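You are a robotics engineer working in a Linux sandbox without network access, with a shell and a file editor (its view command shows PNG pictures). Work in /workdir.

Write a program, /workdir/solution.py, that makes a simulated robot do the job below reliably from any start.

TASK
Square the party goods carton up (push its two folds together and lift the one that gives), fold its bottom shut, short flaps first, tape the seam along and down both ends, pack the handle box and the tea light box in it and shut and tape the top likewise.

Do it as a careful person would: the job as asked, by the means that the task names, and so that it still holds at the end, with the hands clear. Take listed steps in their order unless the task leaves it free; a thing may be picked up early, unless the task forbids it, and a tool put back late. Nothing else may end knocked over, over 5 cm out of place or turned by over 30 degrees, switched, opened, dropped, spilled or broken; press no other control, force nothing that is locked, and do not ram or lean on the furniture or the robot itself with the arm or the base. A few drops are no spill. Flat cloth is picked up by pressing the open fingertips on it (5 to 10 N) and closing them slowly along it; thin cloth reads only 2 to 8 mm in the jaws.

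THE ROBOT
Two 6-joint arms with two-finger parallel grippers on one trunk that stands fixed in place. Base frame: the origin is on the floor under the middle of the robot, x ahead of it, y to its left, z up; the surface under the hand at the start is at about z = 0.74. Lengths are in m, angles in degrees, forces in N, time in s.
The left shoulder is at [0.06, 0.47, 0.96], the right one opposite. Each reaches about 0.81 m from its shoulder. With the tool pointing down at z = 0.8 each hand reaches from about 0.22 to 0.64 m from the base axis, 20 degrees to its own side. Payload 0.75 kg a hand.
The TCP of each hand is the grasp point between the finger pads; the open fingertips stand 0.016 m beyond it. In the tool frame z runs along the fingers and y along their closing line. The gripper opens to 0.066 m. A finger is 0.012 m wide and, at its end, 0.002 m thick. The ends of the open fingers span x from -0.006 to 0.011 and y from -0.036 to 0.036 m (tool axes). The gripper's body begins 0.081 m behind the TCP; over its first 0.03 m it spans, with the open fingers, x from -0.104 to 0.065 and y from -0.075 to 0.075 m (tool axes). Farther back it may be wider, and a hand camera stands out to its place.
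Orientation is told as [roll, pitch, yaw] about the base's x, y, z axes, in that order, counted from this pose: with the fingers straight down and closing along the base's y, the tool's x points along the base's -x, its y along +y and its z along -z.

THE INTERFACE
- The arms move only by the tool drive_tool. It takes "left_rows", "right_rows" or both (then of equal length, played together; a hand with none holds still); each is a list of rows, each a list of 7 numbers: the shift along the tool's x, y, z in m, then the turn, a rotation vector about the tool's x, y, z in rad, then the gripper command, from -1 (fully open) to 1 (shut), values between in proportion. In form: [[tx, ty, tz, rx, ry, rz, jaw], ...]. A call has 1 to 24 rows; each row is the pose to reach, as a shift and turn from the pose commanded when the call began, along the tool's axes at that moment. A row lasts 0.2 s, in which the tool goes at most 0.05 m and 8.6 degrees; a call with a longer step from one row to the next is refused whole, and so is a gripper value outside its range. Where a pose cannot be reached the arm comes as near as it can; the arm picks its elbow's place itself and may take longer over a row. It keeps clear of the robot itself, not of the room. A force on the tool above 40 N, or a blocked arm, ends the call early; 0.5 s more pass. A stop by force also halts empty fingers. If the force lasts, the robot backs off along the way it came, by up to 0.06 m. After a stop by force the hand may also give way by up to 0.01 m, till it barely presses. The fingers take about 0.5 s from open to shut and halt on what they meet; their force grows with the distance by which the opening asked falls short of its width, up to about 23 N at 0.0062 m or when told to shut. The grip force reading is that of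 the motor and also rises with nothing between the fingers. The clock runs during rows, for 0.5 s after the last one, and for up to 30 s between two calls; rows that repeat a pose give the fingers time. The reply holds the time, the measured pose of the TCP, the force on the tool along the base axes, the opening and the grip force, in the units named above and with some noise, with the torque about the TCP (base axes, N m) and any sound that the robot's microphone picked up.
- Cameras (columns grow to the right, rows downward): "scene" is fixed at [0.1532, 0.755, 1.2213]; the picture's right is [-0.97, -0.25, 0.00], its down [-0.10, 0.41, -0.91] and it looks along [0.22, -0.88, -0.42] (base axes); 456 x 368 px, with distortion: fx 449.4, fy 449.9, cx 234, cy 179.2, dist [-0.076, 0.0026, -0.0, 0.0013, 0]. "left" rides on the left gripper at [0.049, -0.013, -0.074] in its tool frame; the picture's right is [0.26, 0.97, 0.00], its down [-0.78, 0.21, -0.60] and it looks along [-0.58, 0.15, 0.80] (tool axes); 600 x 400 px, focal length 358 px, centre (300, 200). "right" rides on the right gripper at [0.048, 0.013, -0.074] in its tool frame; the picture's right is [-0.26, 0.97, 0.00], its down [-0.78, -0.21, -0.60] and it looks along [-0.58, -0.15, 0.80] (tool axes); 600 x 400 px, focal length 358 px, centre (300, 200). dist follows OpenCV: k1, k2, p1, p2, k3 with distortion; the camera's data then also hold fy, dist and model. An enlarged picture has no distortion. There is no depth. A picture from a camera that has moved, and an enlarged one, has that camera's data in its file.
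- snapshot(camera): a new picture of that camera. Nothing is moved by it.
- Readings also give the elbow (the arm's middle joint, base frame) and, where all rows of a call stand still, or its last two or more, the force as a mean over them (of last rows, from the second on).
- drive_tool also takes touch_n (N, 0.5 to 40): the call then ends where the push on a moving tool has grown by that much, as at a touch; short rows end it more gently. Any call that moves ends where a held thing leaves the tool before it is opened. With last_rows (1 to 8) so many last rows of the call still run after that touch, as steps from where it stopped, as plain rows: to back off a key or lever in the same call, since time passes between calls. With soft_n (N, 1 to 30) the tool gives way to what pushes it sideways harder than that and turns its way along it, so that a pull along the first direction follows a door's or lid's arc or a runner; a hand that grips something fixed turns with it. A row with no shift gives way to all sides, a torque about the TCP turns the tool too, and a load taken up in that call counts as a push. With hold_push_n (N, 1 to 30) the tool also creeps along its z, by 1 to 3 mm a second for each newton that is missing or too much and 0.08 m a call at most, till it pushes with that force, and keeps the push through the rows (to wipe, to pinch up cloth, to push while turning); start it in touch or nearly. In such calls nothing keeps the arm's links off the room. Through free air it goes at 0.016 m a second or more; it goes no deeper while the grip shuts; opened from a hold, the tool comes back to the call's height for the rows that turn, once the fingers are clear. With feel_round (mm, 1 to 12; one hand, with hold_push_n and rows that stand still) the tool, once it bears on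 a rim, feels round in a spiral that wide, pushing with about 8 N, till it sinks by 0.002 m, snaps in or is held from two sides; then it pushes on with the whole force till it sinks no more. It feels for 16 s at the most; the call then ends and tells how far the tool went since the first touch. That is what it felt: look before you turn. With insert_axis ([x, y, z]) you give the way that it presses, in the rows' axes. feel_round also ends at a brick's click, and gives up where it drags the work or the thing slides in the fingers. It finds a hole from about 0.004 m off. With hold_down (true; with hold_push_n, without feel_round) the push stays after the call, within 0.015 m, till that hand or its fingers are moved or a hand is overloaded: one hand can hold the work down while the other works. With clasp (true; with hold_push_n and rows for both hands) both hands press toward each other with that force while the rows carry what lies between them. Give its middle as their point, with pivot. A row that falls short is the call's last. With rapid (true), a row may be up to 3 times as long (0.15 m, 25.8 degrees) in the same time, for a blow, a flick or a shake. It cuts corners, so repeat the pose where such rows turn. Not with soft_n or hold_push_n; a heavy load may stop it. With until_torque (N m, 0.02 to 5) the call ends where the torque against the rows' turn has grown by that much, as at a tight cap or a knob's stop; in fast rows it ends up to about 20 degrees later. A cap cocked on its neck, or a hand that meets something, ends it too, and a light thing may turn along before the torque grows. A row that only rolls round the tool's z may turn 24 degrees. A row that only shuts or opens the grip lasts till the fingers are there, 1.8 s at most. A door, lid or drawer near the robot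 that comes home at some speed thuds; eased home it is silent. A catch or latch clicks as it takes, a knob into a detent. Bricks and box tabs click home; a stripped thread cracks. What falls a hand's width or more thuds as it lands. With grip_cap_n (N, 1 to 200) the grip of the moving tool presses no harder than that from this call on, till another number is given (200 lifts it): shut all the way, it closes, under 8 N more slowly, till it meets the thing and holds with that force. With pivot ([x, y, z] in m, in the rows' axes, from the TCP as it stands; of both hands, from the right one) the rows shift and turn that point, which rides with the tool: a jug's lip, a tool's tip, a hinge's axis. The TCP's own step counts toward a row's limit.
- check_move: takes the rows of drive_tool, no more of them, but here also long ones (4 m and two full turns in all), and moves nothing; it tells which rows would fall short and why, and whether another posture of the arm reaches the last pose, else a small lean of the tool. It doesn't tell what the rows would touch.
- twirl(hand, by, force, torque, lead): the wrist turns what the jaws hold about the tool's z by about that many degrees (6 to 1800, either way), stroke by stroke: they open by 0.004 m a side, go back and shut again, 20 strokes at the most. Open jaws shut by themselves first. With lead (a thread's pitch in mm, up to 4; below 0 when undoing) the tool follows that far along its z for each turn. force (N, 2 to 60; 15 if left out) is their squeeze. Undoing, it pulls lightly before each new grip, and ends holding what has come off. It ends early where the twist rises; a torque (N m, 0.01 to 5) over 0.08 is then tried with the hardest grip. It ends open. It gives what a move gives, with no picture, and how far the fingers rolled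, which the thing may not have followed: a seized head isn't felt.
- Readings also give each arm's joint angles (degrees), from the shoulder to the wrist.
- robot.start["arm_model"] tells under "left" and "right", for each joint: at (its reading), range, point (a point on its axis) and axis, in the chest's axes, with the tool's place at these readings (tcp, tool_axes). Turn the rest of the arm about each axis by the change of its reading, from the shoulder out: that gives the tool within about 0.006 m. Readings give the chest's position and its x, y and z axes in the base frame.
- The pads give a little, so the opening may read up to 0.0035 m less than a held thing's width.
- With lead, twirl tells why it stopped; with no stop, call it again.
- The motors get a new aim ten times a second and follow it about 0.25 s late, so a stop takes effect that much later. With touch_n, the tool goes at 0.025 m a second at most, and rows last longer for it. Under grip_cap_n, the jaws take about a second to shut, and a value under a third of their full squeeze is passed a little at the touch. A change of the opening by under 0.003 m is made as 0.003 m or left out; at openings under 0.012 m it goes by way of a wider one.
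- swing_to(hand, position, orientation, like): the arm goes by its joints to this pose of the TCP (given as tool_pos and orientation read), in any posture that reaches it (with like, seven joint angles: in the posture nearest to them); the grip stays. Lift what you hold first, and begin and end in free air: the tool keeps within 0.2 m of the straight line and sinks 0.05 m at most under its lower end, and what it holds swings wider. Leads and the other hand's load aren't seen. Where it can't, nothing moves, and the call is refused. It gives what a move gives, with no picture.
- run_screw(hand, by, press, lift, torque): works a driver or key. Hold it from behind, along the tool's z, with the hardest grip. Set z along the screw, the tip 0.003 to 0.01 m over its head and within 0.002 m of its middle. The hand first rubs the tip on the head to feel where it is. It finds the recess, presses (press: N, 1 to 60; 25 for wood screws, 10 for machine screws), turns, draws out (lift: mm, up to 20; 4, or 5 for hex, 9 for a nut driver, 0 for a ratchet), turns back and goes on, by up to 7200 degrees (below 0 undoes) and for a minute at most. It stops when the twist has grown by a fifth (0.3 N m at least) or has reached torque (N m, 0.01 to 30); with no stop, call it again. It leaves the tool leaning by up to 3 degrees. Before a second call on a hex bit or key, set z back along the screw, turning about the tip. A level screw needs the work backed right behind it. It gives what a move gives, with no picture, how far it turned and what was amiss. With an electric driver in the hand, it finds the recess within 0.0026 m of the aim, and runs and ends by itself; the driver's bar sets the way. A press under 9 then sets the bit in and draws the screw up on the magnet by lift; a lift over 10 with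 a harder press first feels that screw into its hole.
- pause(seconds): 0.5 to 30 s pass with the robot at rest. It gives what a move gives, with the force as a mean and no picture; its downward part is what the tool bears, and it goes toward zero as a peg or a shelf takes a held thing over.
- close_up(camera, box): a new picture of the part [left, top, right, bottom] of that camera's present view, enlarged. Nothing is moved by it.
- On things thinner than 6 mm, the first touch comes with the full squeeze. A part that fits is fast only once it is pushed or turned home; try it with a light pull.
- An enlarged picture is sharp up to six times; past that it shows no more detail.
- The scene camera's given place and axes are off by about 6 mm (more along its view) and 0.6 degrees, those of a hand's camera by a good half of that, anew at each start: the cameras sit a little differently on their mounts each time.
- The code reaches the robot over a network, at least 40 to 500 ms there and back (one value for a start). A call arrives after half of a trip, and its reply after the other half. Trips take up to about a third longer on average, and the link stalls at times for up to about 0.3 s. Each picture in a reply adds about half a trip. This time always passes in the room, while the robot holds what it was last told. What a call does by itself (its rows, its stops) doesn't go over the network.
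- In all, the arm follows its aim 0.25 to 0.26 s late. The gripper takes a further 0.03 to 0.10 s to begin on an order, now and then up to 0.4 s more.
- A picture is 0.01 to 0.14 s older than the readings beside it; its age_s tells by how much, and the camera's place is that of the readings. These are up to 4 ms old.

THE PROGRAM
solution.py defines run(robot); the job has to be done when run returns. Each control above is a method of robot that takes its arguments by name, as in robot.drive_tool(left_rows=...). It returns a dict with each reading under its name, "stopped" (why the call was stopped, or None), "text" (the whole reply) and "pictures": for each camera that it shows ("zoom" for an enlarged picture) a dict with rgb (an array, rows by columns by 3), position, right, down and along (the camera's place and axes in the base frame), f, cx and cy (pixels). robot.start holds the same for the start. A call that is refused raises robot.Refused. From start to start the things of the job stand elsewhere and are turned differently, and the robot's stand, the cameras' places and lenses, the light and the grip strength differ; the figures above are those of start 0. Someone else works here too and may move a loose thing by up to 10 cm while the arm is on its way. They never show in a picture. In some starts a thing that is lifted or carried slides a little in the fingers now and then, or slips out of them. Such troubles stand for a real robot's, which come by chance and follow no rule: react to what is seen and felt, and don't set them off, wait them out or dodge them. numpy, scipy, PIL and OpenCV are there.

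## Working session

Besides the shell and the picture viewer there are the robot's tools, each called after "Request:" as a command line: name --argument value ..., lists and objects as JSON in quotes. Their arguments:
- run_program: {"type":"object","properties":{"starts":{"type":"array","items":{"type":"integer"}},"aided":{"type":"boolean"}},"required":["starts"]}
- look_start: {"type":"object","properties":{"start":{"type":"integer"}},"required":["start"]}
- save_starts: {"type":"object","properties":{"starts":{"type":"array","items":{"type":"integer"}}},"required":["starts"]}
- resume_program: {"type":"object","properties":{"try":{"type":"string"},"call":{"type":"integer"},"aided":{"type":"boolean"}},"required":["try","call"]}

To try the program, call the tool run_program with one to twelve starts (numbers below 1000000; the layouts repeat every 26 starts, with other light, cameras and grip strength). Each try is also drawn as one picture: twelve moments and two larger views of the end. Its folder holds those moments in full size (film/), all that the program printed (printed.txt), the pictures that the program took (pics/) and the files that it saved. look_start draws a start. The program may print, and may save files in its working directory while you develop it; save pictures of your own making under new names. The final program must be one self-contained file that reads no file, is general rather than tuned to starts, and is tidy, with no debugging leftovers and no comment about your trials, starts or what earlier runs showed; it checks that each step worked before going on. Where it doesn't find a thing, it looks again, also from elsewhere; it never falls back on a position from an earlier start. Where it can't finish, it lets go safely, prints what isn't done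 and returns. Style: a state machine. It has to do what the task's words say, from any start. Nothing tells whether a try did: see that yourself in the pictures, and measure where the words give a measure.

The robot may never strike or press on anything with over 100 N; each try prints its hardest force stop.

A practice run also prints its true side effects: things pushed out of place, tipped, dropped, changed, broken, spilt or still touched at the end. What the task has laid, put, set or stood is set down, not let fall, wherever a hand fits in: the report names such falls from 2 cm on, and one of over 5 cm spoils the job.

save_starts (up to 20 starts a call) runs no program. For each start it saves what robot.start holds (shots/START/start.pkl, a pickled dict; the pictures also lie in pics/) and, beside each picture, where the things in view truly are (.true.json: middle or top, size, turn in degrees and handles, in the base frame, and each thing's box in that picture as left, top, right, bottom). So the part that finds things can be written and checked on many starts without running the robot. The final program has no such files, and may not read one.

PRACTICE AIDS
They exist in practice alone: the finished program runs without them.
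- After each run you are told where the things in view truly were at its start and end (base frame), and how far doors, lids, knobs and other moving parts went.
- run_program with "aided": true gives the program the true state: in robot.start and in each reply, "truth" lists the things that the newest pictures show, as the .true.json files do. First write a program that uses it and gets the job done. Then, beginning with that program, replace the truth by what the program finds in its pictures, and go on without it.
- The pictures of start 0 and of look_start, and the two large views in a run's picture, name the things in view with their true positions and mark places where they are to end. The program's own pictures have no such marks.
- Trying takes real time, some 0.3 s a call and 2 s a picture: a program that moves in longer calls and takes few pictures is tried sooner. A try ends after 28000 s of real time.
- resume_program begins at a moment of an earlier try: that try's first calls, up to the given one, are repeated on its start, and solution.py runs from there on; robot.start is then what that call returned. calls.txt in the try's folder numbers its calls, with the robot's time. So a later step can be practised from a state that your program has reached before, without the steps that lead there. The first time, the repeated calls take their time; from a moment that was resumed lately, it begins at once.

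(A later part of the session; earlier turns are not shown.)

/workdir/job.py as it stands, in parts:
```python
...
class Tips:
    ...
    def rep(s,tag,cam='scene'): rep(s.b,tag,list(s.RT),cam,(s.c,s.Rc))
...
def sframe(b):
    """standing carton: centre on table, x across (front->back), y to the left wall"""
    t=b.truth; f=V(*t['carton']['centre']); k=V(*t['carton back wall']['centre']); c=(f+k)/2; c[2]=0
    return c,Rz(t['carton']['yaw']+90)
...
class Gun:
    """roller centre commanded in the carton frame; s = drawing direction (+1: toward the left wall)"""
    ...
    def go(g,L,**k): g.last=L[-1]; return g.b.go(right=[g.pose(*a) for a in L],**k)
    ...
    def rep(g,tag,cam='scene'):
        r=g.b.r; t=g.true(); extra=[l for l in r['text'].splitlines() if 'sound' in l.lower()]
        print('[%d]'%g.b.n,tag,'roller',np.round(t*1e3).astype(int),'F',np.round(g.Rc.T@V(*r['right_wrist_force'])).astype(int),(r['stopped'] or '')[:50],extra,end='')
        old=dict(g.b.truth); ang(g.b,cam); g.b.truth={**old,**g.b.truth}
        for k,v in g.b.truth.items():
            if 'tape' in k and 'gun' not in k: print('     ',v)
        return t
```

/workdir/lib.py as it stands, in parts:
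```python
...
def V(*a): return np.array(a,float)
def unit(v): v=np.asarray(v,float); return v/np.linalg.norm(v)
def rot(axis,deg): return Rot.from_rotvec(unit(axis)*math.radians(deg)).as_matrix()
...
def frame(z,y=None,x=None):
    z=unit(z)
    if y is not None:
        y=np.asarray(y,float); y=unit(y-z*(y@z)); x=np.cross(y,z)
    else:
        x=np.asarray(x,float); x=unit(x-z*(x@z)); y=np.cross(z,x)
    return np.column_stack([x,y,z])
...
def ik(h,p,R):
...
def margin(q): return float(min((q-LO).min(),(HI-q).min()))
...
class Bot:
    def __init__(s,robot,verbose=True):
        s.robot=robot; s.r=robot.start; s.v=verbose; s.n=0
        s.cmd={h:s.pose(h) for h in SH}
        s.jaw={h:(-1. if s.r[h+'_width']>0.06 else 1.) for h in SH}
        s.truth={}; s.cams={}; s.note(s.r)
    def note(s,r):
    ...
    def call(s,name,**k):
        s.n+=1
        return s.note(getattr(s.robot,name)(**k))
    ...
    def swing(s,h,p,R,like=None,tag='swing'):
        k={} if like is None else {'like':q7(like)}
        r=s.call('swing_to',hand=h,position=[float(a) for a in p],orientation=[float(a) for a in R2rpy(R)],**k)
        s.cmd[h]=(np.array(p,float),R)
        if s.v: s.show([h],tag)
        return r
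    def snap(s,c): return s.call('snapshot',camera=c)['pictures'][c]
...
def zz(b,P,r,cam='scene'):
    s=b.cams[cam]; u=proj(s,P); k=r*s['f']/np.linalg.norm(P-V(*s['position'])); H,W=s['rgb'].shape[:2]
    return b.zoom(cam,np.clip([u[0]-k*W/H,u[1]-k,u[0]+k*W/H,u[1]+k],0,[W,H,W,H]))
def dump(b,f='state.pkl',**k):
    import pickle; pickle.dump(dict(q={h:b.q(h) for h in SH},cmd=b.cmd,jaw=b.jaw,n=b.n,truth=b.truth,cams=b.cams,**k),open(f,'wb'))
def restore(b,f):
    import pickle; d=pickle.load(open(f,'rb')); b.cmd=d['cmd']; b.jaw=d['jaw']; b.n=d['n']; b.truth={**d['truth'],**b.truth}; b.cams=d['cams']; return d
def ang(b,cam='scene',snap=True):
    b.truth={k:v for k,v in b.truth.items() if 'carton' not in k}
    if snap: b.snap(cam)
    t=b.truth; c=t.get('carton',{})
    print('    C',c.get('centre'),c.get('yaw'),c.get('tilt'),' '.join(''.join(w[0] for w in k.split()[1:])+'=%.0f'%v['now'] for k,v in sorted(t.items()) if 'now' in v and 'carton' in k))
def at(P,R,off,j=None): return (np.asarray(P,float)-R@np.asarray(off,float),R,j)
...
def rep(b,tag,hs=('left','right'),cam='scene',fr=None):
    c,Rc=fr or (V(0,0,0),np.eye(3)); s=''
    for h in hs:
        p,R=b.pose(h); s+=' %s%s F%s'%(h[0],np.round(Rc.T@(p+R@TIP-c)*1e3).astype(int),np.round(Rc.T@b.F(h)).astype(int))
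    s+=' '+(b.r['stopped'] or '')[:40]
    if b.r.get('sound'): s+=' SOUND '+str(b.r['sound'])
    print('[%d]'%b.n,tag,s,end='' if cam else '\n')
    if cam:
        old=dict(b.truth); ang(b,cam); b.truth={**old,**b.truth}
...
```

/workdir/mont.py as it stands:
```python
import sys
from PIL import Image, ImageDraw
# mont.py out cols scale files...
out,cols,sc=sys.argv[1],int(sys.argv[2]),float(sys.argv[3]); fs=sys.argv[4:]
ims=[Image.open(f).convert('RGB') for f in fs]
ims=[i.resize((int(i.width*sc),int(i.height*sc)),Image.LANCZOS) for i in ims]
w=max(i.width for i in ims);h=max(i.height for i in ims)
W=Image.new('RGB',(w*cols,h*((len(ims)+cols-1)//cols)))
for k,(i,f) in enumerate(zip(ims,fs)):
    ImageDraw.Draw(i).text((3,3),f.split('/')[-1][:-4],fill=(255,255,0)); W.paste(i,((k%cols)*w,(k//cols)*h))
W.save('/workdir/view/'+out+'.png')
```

Request:
resume_program --try "036_start7" --call 167 --aided true

```text
start 7: the program crashed; ended at 254 s after 18 calls; force stops 0; side effects: parcel back bottom is still touched; parcel front bottom is still touched; tape gun is still touched; picture: runs/037_start7/film.png
truly, at the start (base frame, m): party goods carton middle [0.387, -0.025, 0.742], turned -90.0 degrees; handle box middle [0.359, 0.245, 0.759], turned -70.0 degrees; party goods carton inside top [0.332, -0.025, 0.828], turned -90.0 degrees; tea light box middle [0.573, 0.256, 0.758], turned 177.0 degrees; party goods carton left bottom flap middle [0.287, 0.011, 0.749], turned to 0.0 degrees (shut 90.0, open 0.0); party goods carton front bottom flap middle [0.283, -0.025, 0.742], turned to 0.0 degrees (shut 90.0, open 0.0); party goods carton back bottom flap middle [0.282, -0.194, 0.752], turned to 0.0 degrees (shut 90.0, open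 0.0); party goods carton left wall middle [0.387, 0.01, 0.749], turned to 2.0 degrees (shut 90.0, open 0.0); party goods carton back wall middle [0.386, -0.195, 0.752], turned to 178.0 degrees (shut 90.0, open 0.0); party goods carton left top flap middle [0.487, 0.009, 0.749], turned to 0.0 degrees (shut 90.0, open 0.0); party goods carton front top flap middle [0.491, -0.026, 0.742], turned to 0.0 degrees (shut 90.0, open 0.0); party goods carton back top flap middle [0.49, -0.196, 0.752], turned to 0.0 degrees (shut 90.0, open 0.0)
truly, at the end (base frame, m): party goods carton middle [0.253, -0.03, 0.886], turned -124.0 degrees; handle box middle [0.368, 0.254, 0.767], turned -93.0 degrees; party goods carton inside top [0.324, -0.079, 0.941], turned -124.0 degrees; tea light box middle [0.573, 0.256, 0.758], turned 177.0 degrees; party goods carton left bottom flap middle [0.368, -0.014, 0.943], turned to 90.0 degrees (shut 90.0, open 0.0); party goods carton left wall middle [0.393, 0.021, 0.886], turned to 89.4 degrees (shut 90.0, open 0.0); party goods carton back bottom flap middle [0.36, -0.105, 0.948], turned to 88.4 degrees (shut 90.0, open 0.0); party goods carton front bottom flap middle [0.288, -0.054, 0.947], turned to 90.3 degrees (shut 90.0, open 0.0); blue tape gun middle [0.217, -0.243, 1.082], turned 48.0 degrees; party goods carton back wall middle [0.395, -0.129, 0.886], turned to 90.6 degrees (shut 90.0, open 0.0); party goods carton right bottom flap middle [0.28, -0.145, 0.943], turned to 90.0 degrees (shut 90.0, open 0.0); party goods carton front top flap middle [0.256, -0.033, 0.783], turned to 5.8 degrees (shut 90.0, open 0.0); party goods carton right wall middle [0.256, -0.18, 0.886], turned to 89.4 degrees (shut 90.0, open 0.0); party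 goods carton right top flap middle [0.256, -0.18, 0.786], turned to 0.0 degrees (shut 90.0, open 0.0); carton leaflet middle [0.753, -0.084, 0.873], turned -92.0 degrees
truly, parts that move: party goods carton left bottom flap turns from 90 (shut) to 0 (open) degrees: 0 at the start, 0 to 90 on the way, 90 at the end; party goods carton front bottom flap turns from 90 (shut) to 0 (open) degrees: 0 at the start, 0 to 90.3 on the way, 90.3 at the end; party goods carton back bottom flap turns from 90 (shut) to 0 (open) degrees: 0 at the start, 0 to 88.4 on the way, 88.4 at the end; party goods carton left wall turns from 90 (shut) to 0 (open) degrees: 2 at the start, 2 to 89.5 on the way, 89.4 at the end; party goods carton back wall turns from 90 (shut) to 0 (open) degrees: 178 at the start, 90.6 to 178 on the way, 90.6 at the end; party goods carton left top flap turns from 90 (shut) to 0 (open) degrees: 0 at the start, 0 to 0 on the way, 0 at the end; party goods carton front top flap turns from 90 (shut) to 0 (open) degrees: 0 at the start, 0 to 5.8 on the way, 5.8 at the end; party goods carton back top flap turns from 90 (shut) to 0 (open) degrees: 0 at the start, 0 to 0.4 on the way, 0.1 at the end
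[170] press-0.136 roller [   1 -137  900] F [-1 -5 -6]  []    C [0.253, -0.03, 0.886] -124.0 90 bbf=88 bw=91 fbf=90 ftf=6 lbf=90 lw=89 rbf=90 rtf=0 rw=89
[173] press-0.128 roller [   3 -137  896] F [-1 -5 -8]  []    C [0.253, -0.03, 0.886] -124.0 90 bbf=88 bw=91 fbf=90 ftf=6 lbf=90 lw=89 rbf=90 rtf=0 rw=89
[176] press-0.120 roller [   3 -134  896] F [-1 -6 -8]  []    C [0.253, -0.03, 0.886] -124.0 90 bbf=88 bw=91 fbf=90 ftf=6 lbf=90 lw=89 rbf=90 rtf=0 rw=89
[180] up roller [   4 -135  921] F [ -1  -5 -10]  []    C [0.253, -0.03, 0.886] -124.0 90 bbf=88 bw=91 fbf=90 ftf=6 lbf=90 lw=89 rbf=90 rtf=0 rw=89
[183] up roller [   5 -138  943] F [  0  -7 -11]  []    C [0.253, -0.03, 0.886] -124.0 90 bbf=88 bw=91 fbf=90 ftf=6 lbf=90 lw=89 rbf=90 rtf=0 rw=89
Traceback (most recent call last):
  File "solution.py", line 16, in run
    G.go([((0,y+0.01,0.955),0),((0,y+0.025,0.955),5)],step=0.005,hold=1); G.rep('corner')
    ~~~~^^^^^^^^^^^^^^^^^^^^^^^^^^^^^^^^^^^^^^^^^^^^^^^^^^^^^^^^^^^^^^^^
  File "/workdir/job.py", line 72, in go
    def go(g,L,**k): g.last=L[-1]; return g.b.go(right=[g.pose(*a) for a in L],**k)
                                          ~~~~~~^^^^^^^^^^^^^^^^^^^^^^^^^^^^^^^^^^^
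  File "/workdir/lib.py", line 99, in go
    if q2 is None or margin(q2)<0: raise RuntimeError(f'unreachable {tag} {h} row {k} p={p} z={R[:,2]} q={q2}')
                                   ^^^^^^^^^^^^^^^^^^^^^^^^^^^^^^^^^^^^^^^^^^^^^^^^^^^^^^^^^^^^^^^^^^^^^^^^^^^^
RuntimeError: unreachable  right row 14 p=[ 0.2723 -0.1739  1.208 ] z=[-0.1428  0.0443 -0.9888] q=[ 50.0279  12.8368  43.5136   9.8895 126.5857 -90.0919]
```

```bash
cd /workdir; ls runs/037_start7/pics/*zoom.png; python3 mont.py a 2 1.3 runs/037_start7/pics/*zoom.png
```

```text
runs/037_start7/pics/208_zoom.png
runs/037_start7/pics/219_zoom.png
runs/037_start7/pics/226_zoom.png
```

View /workdir/view/a.png

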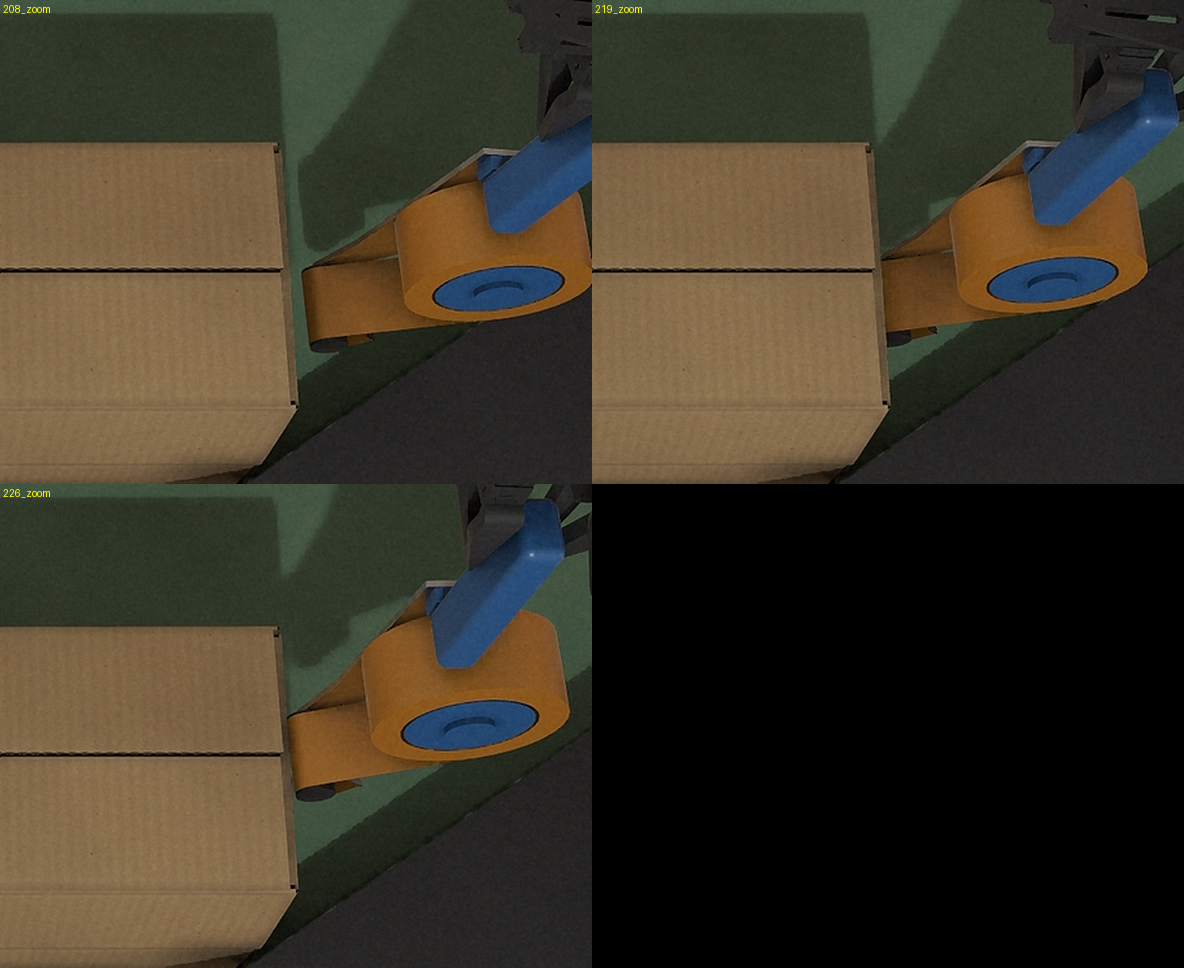

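```bash
cd /workdir; cat > solution.py <<'E'
import sys; sys.path.insert(0,'/workdir')
from job import *
def run(robot):
    b=Bot(robot,False); d=restore(b,'/workdir/runs/036_start7/state.pkl')
    b.call('pause',seconds=0.5)
    c,Rc=sframe(b); zt=0.9465
    G=Gun(b,(c,Rc),1,V(0.0354,-0.0239,0.2447)); G.e=d['e']
    yw=-0.1235-0.012
    for y in (yw,yw+0.02,yw+0.04):
        G.go([((0,y,0.9),-15)],step=0.005,hold=2); G.rep('press%.3f'%y)
    print(b.r['text'])
    y=yw+0.04
    G.go([((0,y,0.925),-15)],step=0.005,hold=1); G.rep('up')
    G.go([((0,y-0.01,0.948),-20)],step=0.005,hold=1); G.rep('up')
    zz(b,c+Rc@V(0,-0.12,zt),0.15)
    G.go([((0,y-0.01,0.955),-22),((0,y,0.95),-22)],step=0.005,hold=1); G.rep('corner')
    G.go([((0,-0.06,0.948),-22)],step=0.008,hold=1); G.rep('top')
    zz(b,c+Rc@V(0,-0.12,zt),0.15)
    dump(b,e=G.e)
E
python3 dry.py runs/036_start7
```

```text
dry: margin {'left': 999, 'right': 32.15595347854733} {'left': array([ 43.,  40.,  60.,  45.,  75., -92.]), 'right': array([ 46., -21.,  92.,  12.,  88., -99.])}
```

Request:
resume_program --try "036_start7" --call 167 --aided true

```text
start 7: the program ran to its end; ended at 259 s after 24 calls; force stops 0; side effects: parcel back bottom is still touched; parcel front bottom is still touched; tape gun is still touched; picture: runs/038_start7/film.png
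truly, at the start (base frame, m): party goods carton middle [0.387, -0.025, 0.742], turned -90.0 degrees; handle box middle [0.359, 0.245, 0.759], turned -70.0 degrees; party goods carton inside top [0.332, -0.025, 0.828], turned -90.0 degrees; tea light box middle [0.573, 0.256, 0.758], turned 177.0 degrees; party goods carton left bottom flap middle [0.287, 0.011, 0.749], turned to 0.0 degrees (shut 90.0, open 0.0); party goods carton front bottom flap middle [0.283, -0.025, 0.742], turned to 0.0 degrees (shut 90.0, open 0.0); party goods carton back bottom flap middle [0.282, -0.194, 0.752], turned to 0.0 degrees (shut 90.0, open 0.0); party goods carton left wall middle [0.387, 0.01, 0.749], turned to 2.0 degrees (shut 90.0, open 0.0); party goods carton back wall middle [0.386, -0.195, 0.752], turned to 178.0 degrees (shut 90.0, open 0.0); party goods carton left top flap middle [0.487, 0.009, 0.749], turned to 0.0 degrees (shut 90.0, open 0.0); party goods carton front top flap middle [0.491, -0.026, 0.742], turned to 0.0 degrees (shut 90.0, open 0.0); party goods carton back top flap middle [0.49, -0.196, 0.752], turned to 0.0 degrees (shut 90.0, open 0.0)
truly, at the end (base frame, m): party goods carton middle [0.256, -0.026, 0.89], turned -124.0 degrees; handle box middle [0.368, 0.254, 0.767], turned -93.0 degrees; party goods carton inside top [0.329, -0.073, 0.945], turned -124.0 degrees; tea light box middle [0.573, 0.256, 0.758], turned 177.0 degrees; party goods carton left bottom flap middle [0.372, -0.008, 0.944], turned to 90.0 degrees (shut 90.0, open 0.0); party goods carton back bottom flap middle [0.364, -0.099, 0.952], turned to 88.8 degrees (shut 90.0, open 0.0); party goods carton left wall middle [0.396, 0.025, 0.886], turned to 89.4 degrees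 (shut 90.0, open 0.0); party goods carton front bottom flap middle [0.293, -0.048, 0.951], turned to 90.3 degrees (shut 90.0, open 0.0); blue tape gun middle [0.219, -0.239, 1.057], turned 65.0 degrees; party goods carton back wall middle [0.399, -0.125, 0.89], turned to 90.6 degrees (shut 90.0, open 0.0); party goods carton right bottom flap middle [0.284, -0.139, 0.95], turned to 90.0 degrees (shut 90.0, open 0.0); party goods carton right wall middle [0.259, -0.176, 0.895], turned to 89.4 degrees (shut 90.0, open 0.0); party goods carton front top flap middle [0.257, -0.031, 0.787], turned to 5.7 degrees (shut 90.0, open 0.0); party goods carton right top flap middle [0.257, -0.179, 0.795], turned to 0.0 degrees (shut 90.0, open 0.0); carton leaflet middle [0.753, -0.084, 0.873], turned -92.0 degrees
truly, parts that move: party goods carton left bottom flap turns from 90 (shut) to 0 (open) degrees: 0 at the start, 0 to 90 on the way, 90 at the end; party goods carton front bottom flap turns from 90 (shut) to 0 (open) degrees: 0 at the start, 0 to 90.3 on the way, 90.3 at the end; party goods carton back bottom flap turns from 90 (shut) to 0 (open) degrees: 0 at the start, 0 to 88.8 on the way, 88.8 at the end; party goods carton left wall turns from 90 (shut) to 0 (open) degrees: 2 at the start, 2 to 89.4 on the way, 89.4 at the end; party goods carton back wall turns from 90 (shut) to 0 (open) degrees: 178 at the start, 90.6 to 178 on the way, 90.6 at the end; party goods carton left top flap turns from 90 (shut) to 0 (open) degrees: 0 at the start, 0 to 0 on the way, 0 at the end; party goods carton front top flap turns from 90 (shut) to 0 (open) degrees: 0 at the start, 0 to 5.8 on the way, 5.7 at the end; party goods carton back top flap turns from 90 (shut) to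 0 (open) degrees: 0 at the start, 0 to 0 on the way, 0 at the end
[170] press-0.136 roller [   1 -137  900] F [-1 -5 -6]  []    C [0.253, -0.03, 0.886] -124.0 90 bbf=88 bw=91 fbf=90 ftf=6 lbf=90 lw=89 rbf=90 rtf=0 rw=89
[173] press-0.116 roller [   3 -137  893] F [-1 -6 -8]  []    C [0.253, -0.03, 0.886] -124.0 90 bbf=88 bw=91 fbf=90 ftf=6 lbf=90 lw=89 rbf=90 rtf=0 rw=89
[176] press-0.096 roller [   6 -135  888] F [ 0 -9 -9]  []    C [0.253, -0.03, 0.887] -124.0 90 bbf=88 bw=91 fbf=90 ftf=6 lbf=90 lw=89 rbf=90 rtf=0 rw=89
time_s: 249.2
left_tool_pos: [0.3751, -0.0142, 0.9596]
left_orientation: [3.2, -44.5, -125.9]
left_wrist_force: [1.6, -1.1, 13.4]
left_mean force: [1.71, -1.33, 13.15]
left_ft_torque: [0.08, 0.11, -0.07]
left_width: 0.066
left_gripper_force: 0.1
left_joint angles: [43.2, 39.5, 0.0, 60.4, 45.4, 74.7, -91.9]
left_elbow: [0.233, 0.308, 1.1529]
right_tool_pos: [0.2311, -0.2385, 1.1316]
right_orientation: [-12.9, -7.9, 146.6]
right_wrist_force: [-5.4, -7.2, -9.4]
right_mean force: [-5.64, -7.82, -8.92]
right_ft_torque: [-0.72, 0.55, 0.0]
right_width: 0.0231
right_gripper_force: 19.8
right_joint angles: [46.8, -20.0, 0.0, 98.1, 9.8, 90.4, -97.9]
right_elbow: [0.0282, -0.5041, 1.2619]
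right joints allow a turn about the tool's z of: [270.0, -70.0]
chest position: [-0.0003, -0.0002, 0.9602]
chest axes: [[1.0, 0.0, 0.0002], [0.0, 1.0, 0.0001], [-0.0002, -0.0001, 1.0]]
heard: rip
[179] up roller [   7 -133  913] F [ -1  -8 -10]  []    C [0.254, -0.028, 0.888] -124.0 90 bbf=89 bw=91 fbf=90 ftf=6 lbf=90 lw=89 rbf=90 rtf=0 rw=89
[182] up roller [   5 -135  935] F [0 3 1]  []    C [0.253, -0.03, 0.886] -124.0 90 bbf=89 bw=91 fbf=90 ftf=6 lbf=90 lw=89 rbf=90 rtf=0 rw=89
[186] corner roller [   6 -131  939] F [ 1 -6  0]  []    C [0.255, -0.026, 0.89] -124.0 90 bbf=89 bw=91 fbf=90 ftf=6 lbf=90 lw=89 rbf=90 rtf=0 rw=89
[189] top roller [   5 -131  919] F [  0 -11  -8]  []    C [0.256, -0.026, 0.89] -124.0 90 bbf=89 bw=91 fbf=90 ftf=6 lbf=90 lw=89 rbf=90 rtf=0 rw=89
```

```bash
cd /workdir; ls runs/038_start7/pics/; python3 mont.py a 2 1.2 $(ls runs/038_start7/pics/*zoom.png | tail -2) $(ls runs/038_start7/pics/*right.png | tail -2); cat runs/038_start7/calls.txt | tail -25
```

```text
209_zoom.json
209_zoom.png
212_right.json
212_right.png
213_scene.json
213_scene.png
215_right.json
215_right.png
216_scene.json
216_scene.png
218_right.json
218_right.png
219_scene.json
219_scene.png
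221_right.json
221_right.png
222_scene.json
222_scene.png
224_right.json
224_right.png
225_scene.json
225_scene.png
226_zoom.json
226_zoom.png
228_right.json
228_right.png
229_scene.json
229_scene.png
231_right.json
231_right.png
232_scene.json
232_scene.png
233_zoom.json
233_zoom.png
167 242.1 s close_up
168 243.2 s pause
169 244.9 s drive_tool
170 245.0 s snapshot
171 245.2 s snapshot
172 247.0 s drive_tool
173 247.1 s snapshot
174 247.3 s snapshot
175 249.2 s drive_tool
176 249.3 s snapshot
177 249.5 s snapshot
178 251.3 s drive_tool
179 251.4 s snapshot
180 251.6 s snapshot
181 253.9 s drive_tool
182 254.0 s snapshot
183 254.2 s snapshot
184 254.3 s close_up
185 256.2 s drive_tool
186 256.3 s snapshot
187 256.5 s snapshot
188 258.4 s drive_tool
189 258.5 s snapshot
190 258.7 s snapshot
191 258.9 s close_up
```

View /workdir/view/a.png

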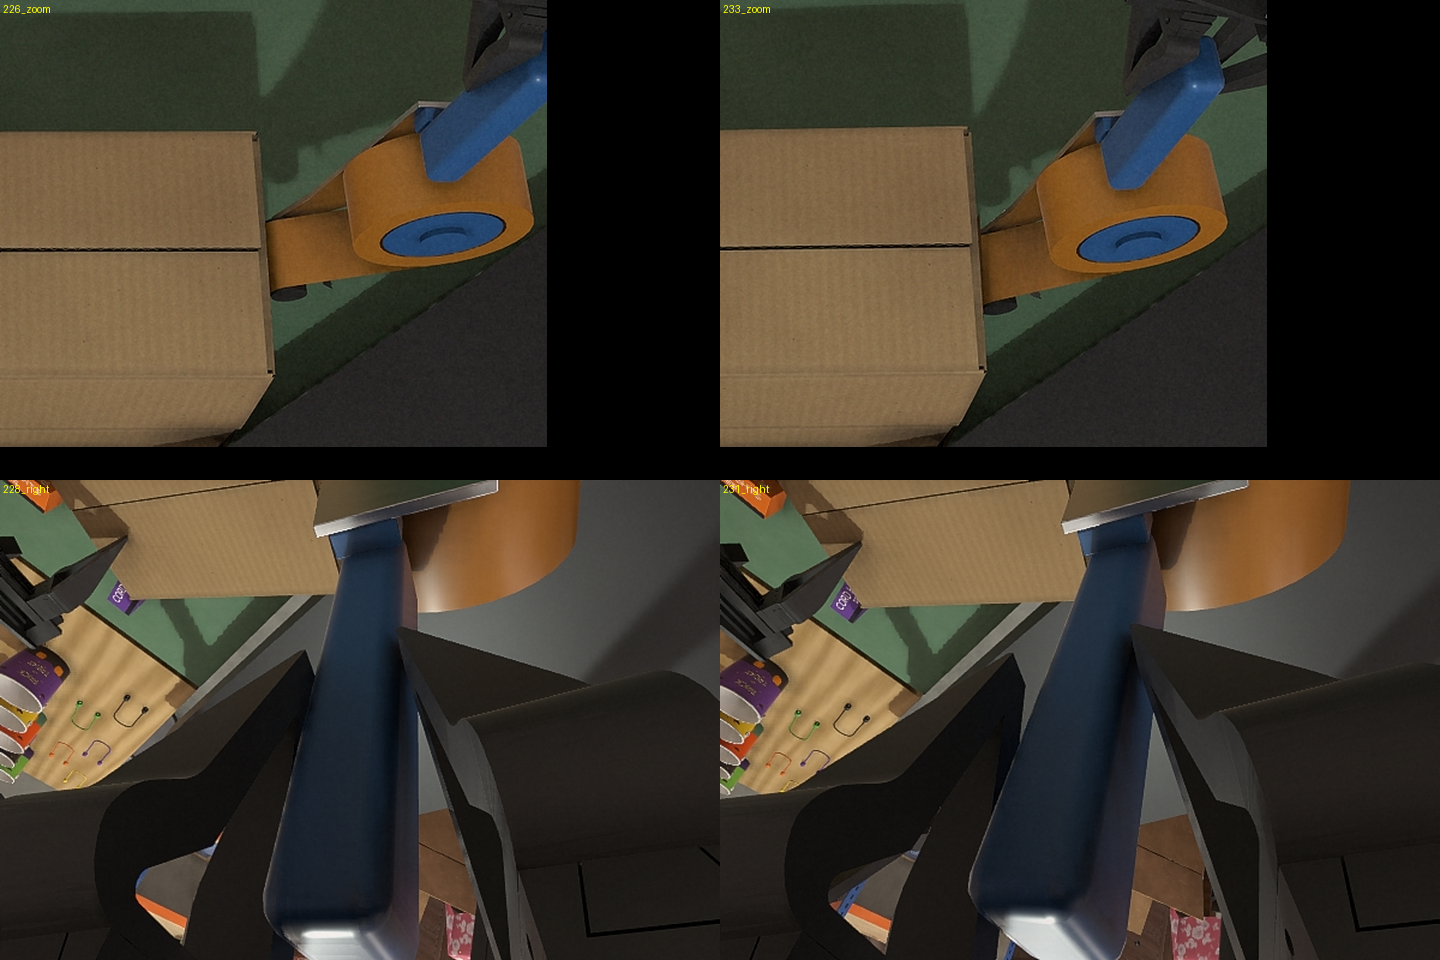

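```bash
cd /workdir; python3 - <<'E'
import re
s=open('job.py').read()
s=s.replace("extra=[l for l in r['text'].splitlines() if 'sound' in l.lower()]","extra=' '.join(l for l in r['text'].splitlines() if 'heard' in l)+' w%.1f'%(r['right_width']*1e3)")
open('job.py','w').write(s)
s=open('lib.py').read()
s=s.replace("if b.r.get('sound'): s+=' SOUND '+str(b.r['sound'])","s+=' '.join(l for l in b.r['text'].splitlines() if 'heard' in l)")
s=s.replace("for k,v in sorted(t.items()) if 'now' in v and 'carton' in k))","for k,v in sorted(t.items()) if 'now' in v and 'carton' in k and (b.only is None or any(o in k for o in b.only))))")
s=s.replace("s.truth={}; s.cams={};","s.only=None; s.truth={}; s.cams={};")
open('lib.py','w').write(s)
E
cat > solution.py <<'E'
import sys; sys.path.insert(0,'/workdir')
from job import *
def run(robot):
    b=Bot(robot,False); d=restore(b,'/workdir/runs/036_start7/state.pkl'); b.only=['front bottom','back bottom']
    b.call('pause',seconds=0.5)
    c,Rc=sframe(b); zt=0.9465
    G=Gun(b,(c,Rc),1,V(0.0354,-0.0239,0.2447)); G.e=d['e']
    yw=-0.1235-0.012
    for y in (yw,yw+0.02,yw+0.025,yw+0.03,yw+0.035,yw+0.04):
        G.go([((0,y,0.9),-20)],step=0.005,hold=2); print(list(b.r)[-6:] if y==yw+0.04 else '',end=''); G.rep('press%.3f'%(y-yw))
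    G.go([((0,yw+0.01,0.9),-20)],step=0.005,hold=1); G.rep('ease')
    for z in (0.925,0.95,0.975,1.0):
        G.go([((0,yw+0.01,z),-20)],step=0.005,hold=1); G.rep('up')
    zz(b,c+Rc@V(0,-0.12,zt),0.15)
    for y in (-0.1,-0.07,-0.04):
        G.go([((0,y,0.99),-20)],step=0.005,hold=1); G.rep('air')
    zz(b,c+Rc@V(0,-0.1,zt),0.15)
    for z in (0.96,0.945):
        G.go([((0,-0.04,z),-20)],step=0.005,hold=1); G.rep('down')
    zz(b,c+Rc@V(0,-0.1,zt),0.15)
    G.go([((0,0.0,0.945),-20)],step=0.005,hold=1); G.rep('along')
    zz(b,c+Rc@V(0,-0.08,zt),0.15)
    dump(b,e=G.e)
E
python3 dry.py runs/036_start7
```

```text
dry: margin {'left': 999, 'right': 22.51579546408837} {'left': array([ 43.,  40.,  60.,  45.,  75., -92.]), 'right': array([ 49.,  -7.,  79.,  11.,  90., -97.])}
```

Request:
resume_program --try "036_start7" --call 167 --aided true

```text
start 7: the program ran to its end; ended at 279 s after 56 calls; force stops 0; side effects: parcel back bottom is still touched; parcel front bottom is still touched; tape gun is still touched; picture: runs/039_start7/film.png
truly, at the start (base frame, m): party goods carton middle [0.387, -0.025, 0.742], turned -90.0 degrees; handle box middle [0.359, 0.245, 0.759], turned -70.0 degrees; party goods carton inside top [0.332, -0.025, 0.828], turned -90.0 degrees; tea light box middle [0.573, 0.256, 0.758], turned 177.0 degrees; party goods carton left bottom flap middle [0.287, 0.011, 0.749], turned to 0.0 degrees (shut 90.0, open 0.0); party goods carton front bottom flap middle [0.283, -0.025, 0.742], turned to 0.0 degrees (shut 90.0, open 0.0); party goods carton back bottom flap middle [0.282, -0.194, 0.752], turned to 0.0 degrees (shut 90.0, open 0.0); party goods carton left wall middle [0.387, 0.01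, 0.749], turned to 2.0 degrees (shut 90.0, open 0.0); party goods carton back wall middle [0.386, -0.195, 0.752], turned to 178.0 degrees (shut 90.0, open 0.0); party goods carton left top flap middle [0.487, 0.009, 0.749], turned to 0.0 degrees (shut 90.0, open 0.0); party goods carton front top flap middle [0.491, -0.026, 0.742], turned to 0.0 degrees (shut 90.0, open 0.0); party goods carton back top flap middle [0.49, -0.196, 0.752], turned to 0.0 degrees (shut 90.0, open 0.0)
truly, at the end (base frame, m): party goods carton middle [0.253, -0.03, 0.886], turned -124.0 degrees; handle box middle [0.368, 0.254, 0.767], turned -93.0 degrees; party goods carton inside top [0.324, -0.079, 0.941], turned -124.0 degrees; tea light box middle [0.573, 0.256, 0.758], turned 177.0 degrees; party goods carton left bottom flap middle [0.368, -0.014, 0.943], turned to 90.0 degrees (shut 90.0, open 0.0); party goods carton left wall middle [0.393, 0.021, 0.886], turned to 89.4 degrees (shut 90.0, open 0.0); party goods carton back bottom flap middle [0.36, -0.105, 0.947], turned to 90.0 degrees (shut 90.0, open 0.0); party goods carton front bottom flap middle [0.288, -0.054, 0.947], turned to 90.3 degrees (shut 90.0, open 0.0); blue tape gun middle [0.281, -0.149, 1.069], turned 54.0 degrees; party goods carton right bottom flap middle [0.28, -0.145, 0.943], turned to 90.0 degrees (shut 90.0, open 0.0); party goods carton front top flap middle [0.256, -0.033, 0.783], turned to 5.8 degrees (shut 90.0, open 0.0); party goods carton right wall middle [0.256, -0.18, 0.886], turned to 89.4 degrees (shut 90.0, open 0.0); party goods carton right top flap middle [0.256, -0.18, 0.786], turned to 0.0 degrees (shut 90.0, open 0.0); carton leaflet middle [0.753, -0.084, 0.873], turned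 -92.0 degrees
truly, parts that move: party goods carton left bottom flap turns from 90 (shut) to 0 (open) degrees: 0 at the start, 0 to 90 on the way, 90 at the end; party goods carton front bottom flap turns from 90 (shut) to 0 (open) degrees: 0 at the start, 0 to 90.3 on the way, 90.3 at the end; party goods carton back bottom flap turns from 90 (shut) to 0 (open) degrees: 0 at the start, 0 to 90 on the way, 90 at the end; party goods carton left wall turns from 90 (shut) to 0 (open) degrees: 2 at the start, 2 to 89.4 on the way, 89.4 at the end; party goods carton back wall turns from 90 (shut) to 0 (open) degrees: 178 at the start, 90.6 to 178 on the way, 90.6 at the end; party goods carton left top flap turns from 90 (shut) to 0 (open) degrees: 0 at the start, 0 to 0 on the way, 0 at the end; party goods carton front top flap turns from 90 (shut) to 0 (open) degrees: 0 at the start, 0 to 5.8 on the way, 5.8 at the end; party goods carton back top flap turns from 90 (shut) to 0 (open) degrees: 0 at the start, 0 to 0 on the way, 0 at the end
[170] press0.000 roller [   0 -137  899] F [0 4 1]   w21.8    C [0.253, -0.03, 0.886] -124.0 90 bbf=88 fbf=90
[173] press0.020 roller [   1 -137  890] F [ 0 -5 -8]   w22.4    C [0.253, -0.03, 0.886] -124.0 90 bbf=88 fbf=90
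[176] press0.025 roller [   2 -136  889] F [ 0 -5 -8]   w22.7    C [0.253, -0.03, 0.886] -124.0 90 bbf=88 fbf=90
[179] press0.030 roller [   3 -136  888] F [ 0 -6 -7]   w22.9    C [0.253, -0.03, 0.886] -124.0 90 bbf=88 fbf=90
[182] press0.035 roller [   3 -136  886] F [-1 -7 -9]  heard: rip w23.1    C [0.253, -0.03, 0.886] -124.0 90 bbf=88 fbf=90
['right_elbow', "right joints allow a turn about the tool's z of", 'chest position', 'chest axes', 'truth', 'pictures'][185] press0.040 roller [   4 -137  884] F [  0 -10  -8]   w23.1    C [0.253, -0.03, 0.886] -124.0 90 bbf=88 fbf=90
[188] ease roller [   7 -136  894] F [1 4 0]   w22.2    C [0.253, -0.03, 0.886] -124.0 90 bbf=88 fbf=90
[191] up roller [   7 -136  918] F [-1 -5 -9]   w22.0    C [0.253, -0.03, 0.886] -124.0 90 bbf=88 fbf=90
[194] up roller [   8 -136  944] F [-1 -5 -9]   w22.0    C [0.253, -0.03, 0.886] -124.0 90 bbf=88 fbf=90
[197] up roller [   8 -129  972] F [ -1  -3 -10]   w21.8    C [0.253, -0.03, 0.886] -124.0 90 bbf=88 fbf=90
[200] up roller [   7 -130  998] F [ -1  -4 -11]  heard: snap w21.8    C [0.253, -0.03, 0.886] -124.0 90 bbf=88 fbf=90
[204] air roller [   6 -108  987] F [-1 -4 -9]   w21.8    C [0.253, -0.03, 0.886] -124.0 90 bbf=88 fbf=90
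[207] air roller [  8 -76 988] F [ 0 -5 -9]   w21.8    C [0.253, -0.03, 0.886] -124.0 90 bbf=88 fbf=90
[210] air roller [ 10 -46 987] F [  0  -6 -10]   w21.8    C [0.253, -0.03, 0.886] -124.0 90 bbf=88 fbf=90
[214] down roller [  9 -38 961] F [1 5 5]  heard: rip w21.8    C [0.253, -0.03, 0.886] -124.0 90 bbf=90 fbf=90
[217] down roller [  5 -13 960] F [1 5 4]  heard: rip w22.9    C [0.253, -0.03, 0.886] -124.0 90 bbf=90 fbf=90
[221] along roller [  6  21 960] F [-1 -6 -5]  heard: rip w22.9    C [0.253, -0.03, 0.886] -124.0 90 bbf=90 fbf=90
```

```bash
cd /workdir; python3 mont.py a 2 1.2 $(ls runs/039_start7/pics/*zoom.png | tail -4)
```

```text
(no output)
```

View /workdir/view/a.png

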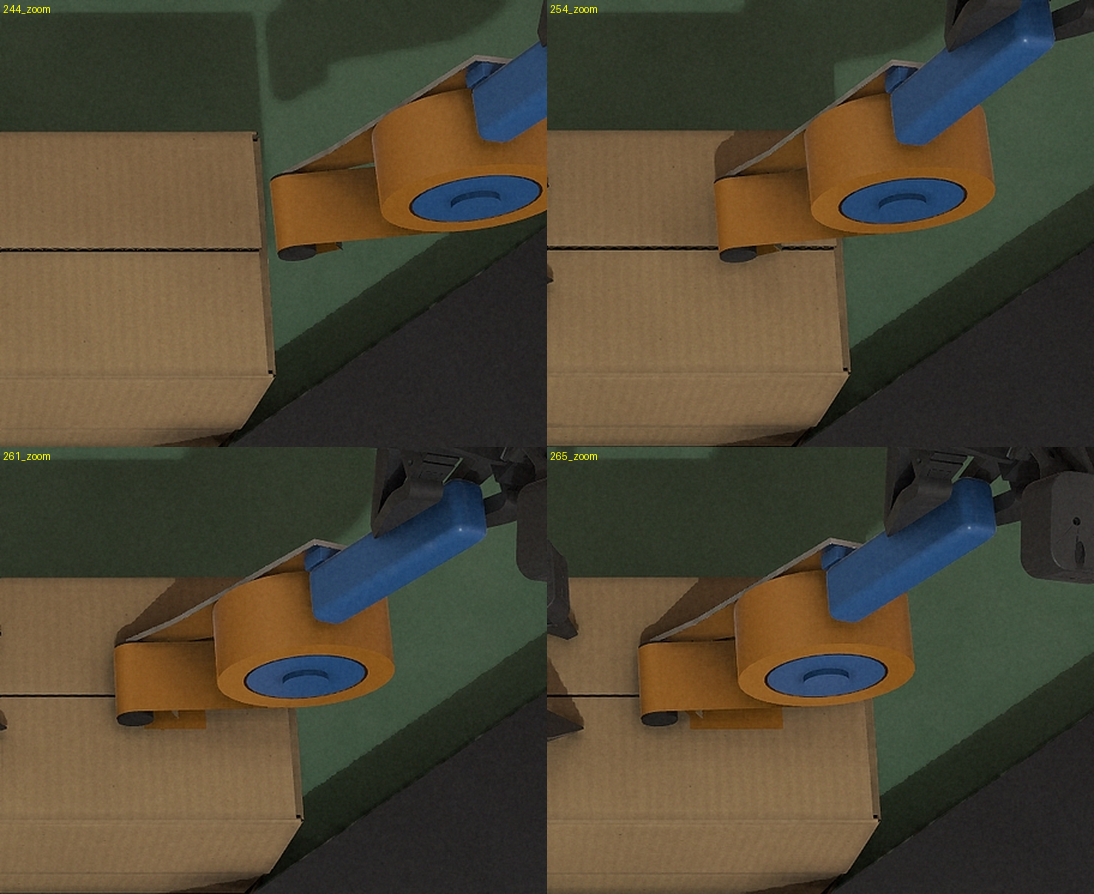

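```bash
cd /workdir; ls runs/039_start7/film; python3 -c "
from PIL import Image
import glob
for f in sorted(glob.glob('runs/039_start7/film/*'))[-3:]: print(f,Image.open(f).size)
print(Image.open('runs/039_start7/film.png').size)"
```

```text
00_242s.png
01_247s.png
02_249s.png
03_252s.png
04_256s.png
05_258s.png
06_262s.png
07_264s.png
08_269s.png
09_274s.png
10_276s.png
11_279s.png
runs/039_start7/film/09_274s.png (640, 400)
runs/039_start7/film/10_276s.png (640, 400)
runs/039_start7/film/11_279s.png (640, 400)
(1280, 1000)
```

View /workdir/runs/039_start7/film.png

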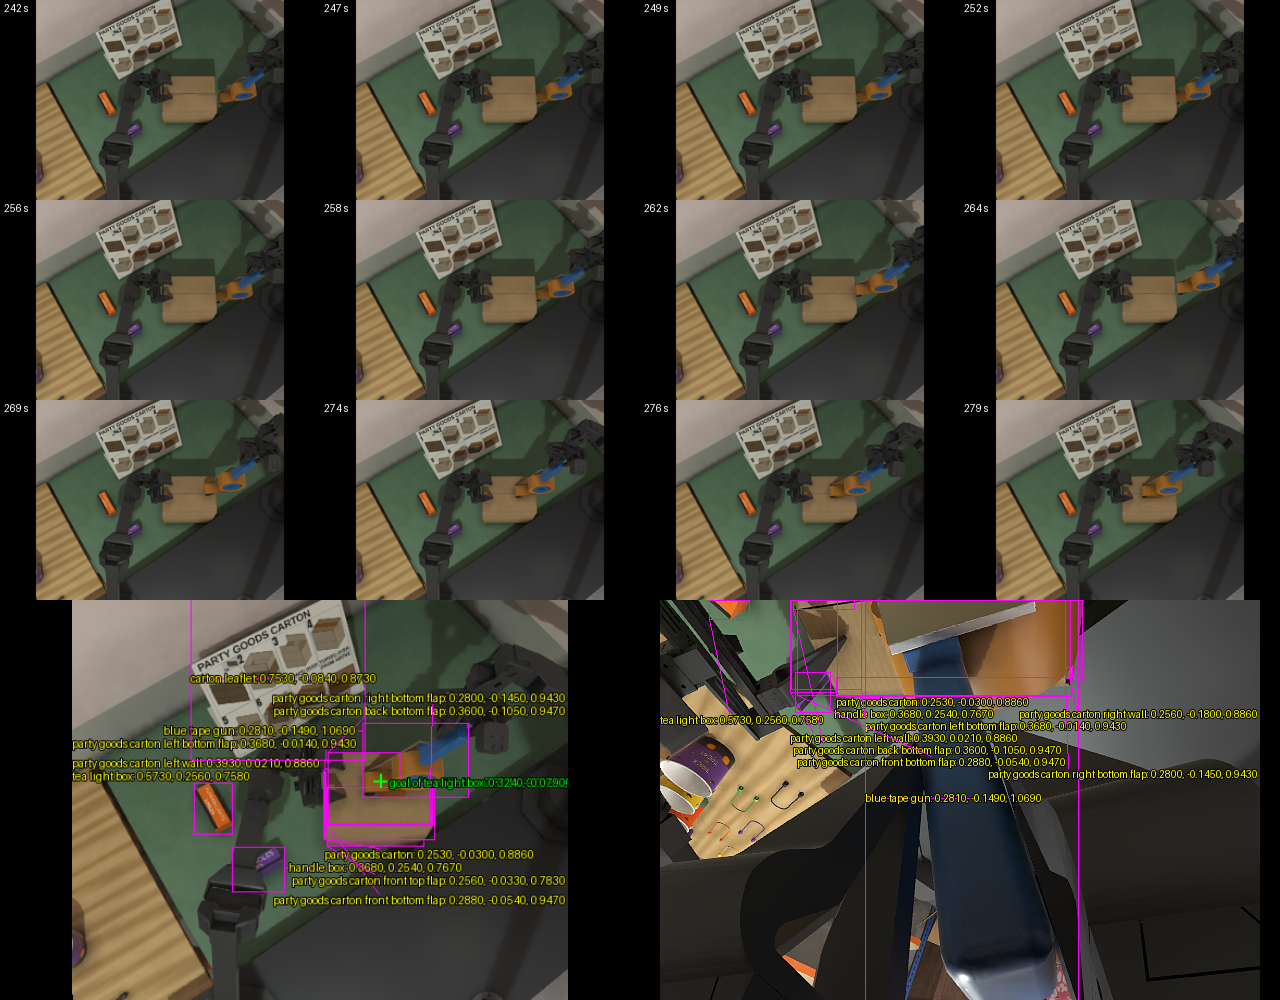

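```bash
cd /workdir; cat >> lib.py <<'E'
CAM={'left':(V(0.049,-0.013,-0.074),unit((-0.58,0.15,0.80))),'right':(V(0.048,0.013,-0.074),unit((-0.58,-0.15,0.80)))}
def lookpose(h,eye,target,q,rolls=range(0,360,15),ok=None):
    """tool pose with the camera at eye looking at target, nearest to q"""
    o,a=CAM[h]; d=unit(target-eye); best=None
    A=frame(a,y=(0,1,0))
    for r in rolls:
        R=rot(d,r)@frame(d,y=np.cross(d,(0.1,0.2,1)))@A.T; p=eye-R@o
        if ok and not ok(p,R): continue
        for s in ik(h,p,R):
            if margin(s)>5 and (best is None or np.abs(s-q).sum()<best[0]): best=(np.abs(s-q).sum(),p,R,s)
    return best[1:]
E
cat > solution.py <<'E'
import sys; sys.path.insert(0,'/workdir')
from job import *
def run(robot):
    b=Bot(robot,False); d=restore(b,'/workdir/runs/039_start7/state.pkl'); b.only=['front bottom','back bottom']
    b.call('pause',seconds=0.5)
    c,Rc=sframe(b); zt=0.9465
    G=Gun(b,(c,Rc),1,V(0.0354,-0.0239,0.2447)); G.e=d['e']
    for z in (0.965,0.975,0.982,0.989,0.996,1.003,1.01):
        G.go([((0,0.01,z),-20)],step=0.005,hold=1); G.rep('up')
    G.go([((0,-0.2,1.0),-20)],hold=1); G.rep('away')
    b.go(left=(b.cmd['left'][0]+V(0,0,0.04),None),step=0.01,hold=1); rep(b,'left up',['left'])
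    b.go(left=(b.cmd['left'][0]+V(0,0.05,0.08),None),hold=1); rep(b,'left up',['left'])
    zz(b,c+Rc@V(0,-0.0,zt),0.15)
    G.go([((0,-0.25,1.0),-20)],hold=1)
    p,R,q=lookpose('right',c+Rc@V(0.0,-0.40,1.1),c+Rc@V(0,-0.12,0.9),b.q('right'),ok=lambda p,R:(p+R@G.ro)[2]>1.0)
    b.swing('right',p,R,q); b.snap('right')
    dump(b,e=G.e)
E
python3 dry.py runs/039_start7; tail -1 runs/039_start7/calls.txt
```

```text
dry: margin {'left': 29.21519129512714, 'right': 8.764276721916175} {'left': array([ 39.,  30.,  58.,  42.,  88., -85.]), 'right': array([151., -46., 156., -56., 119., -16.])}
223 279.1 s close_up
```

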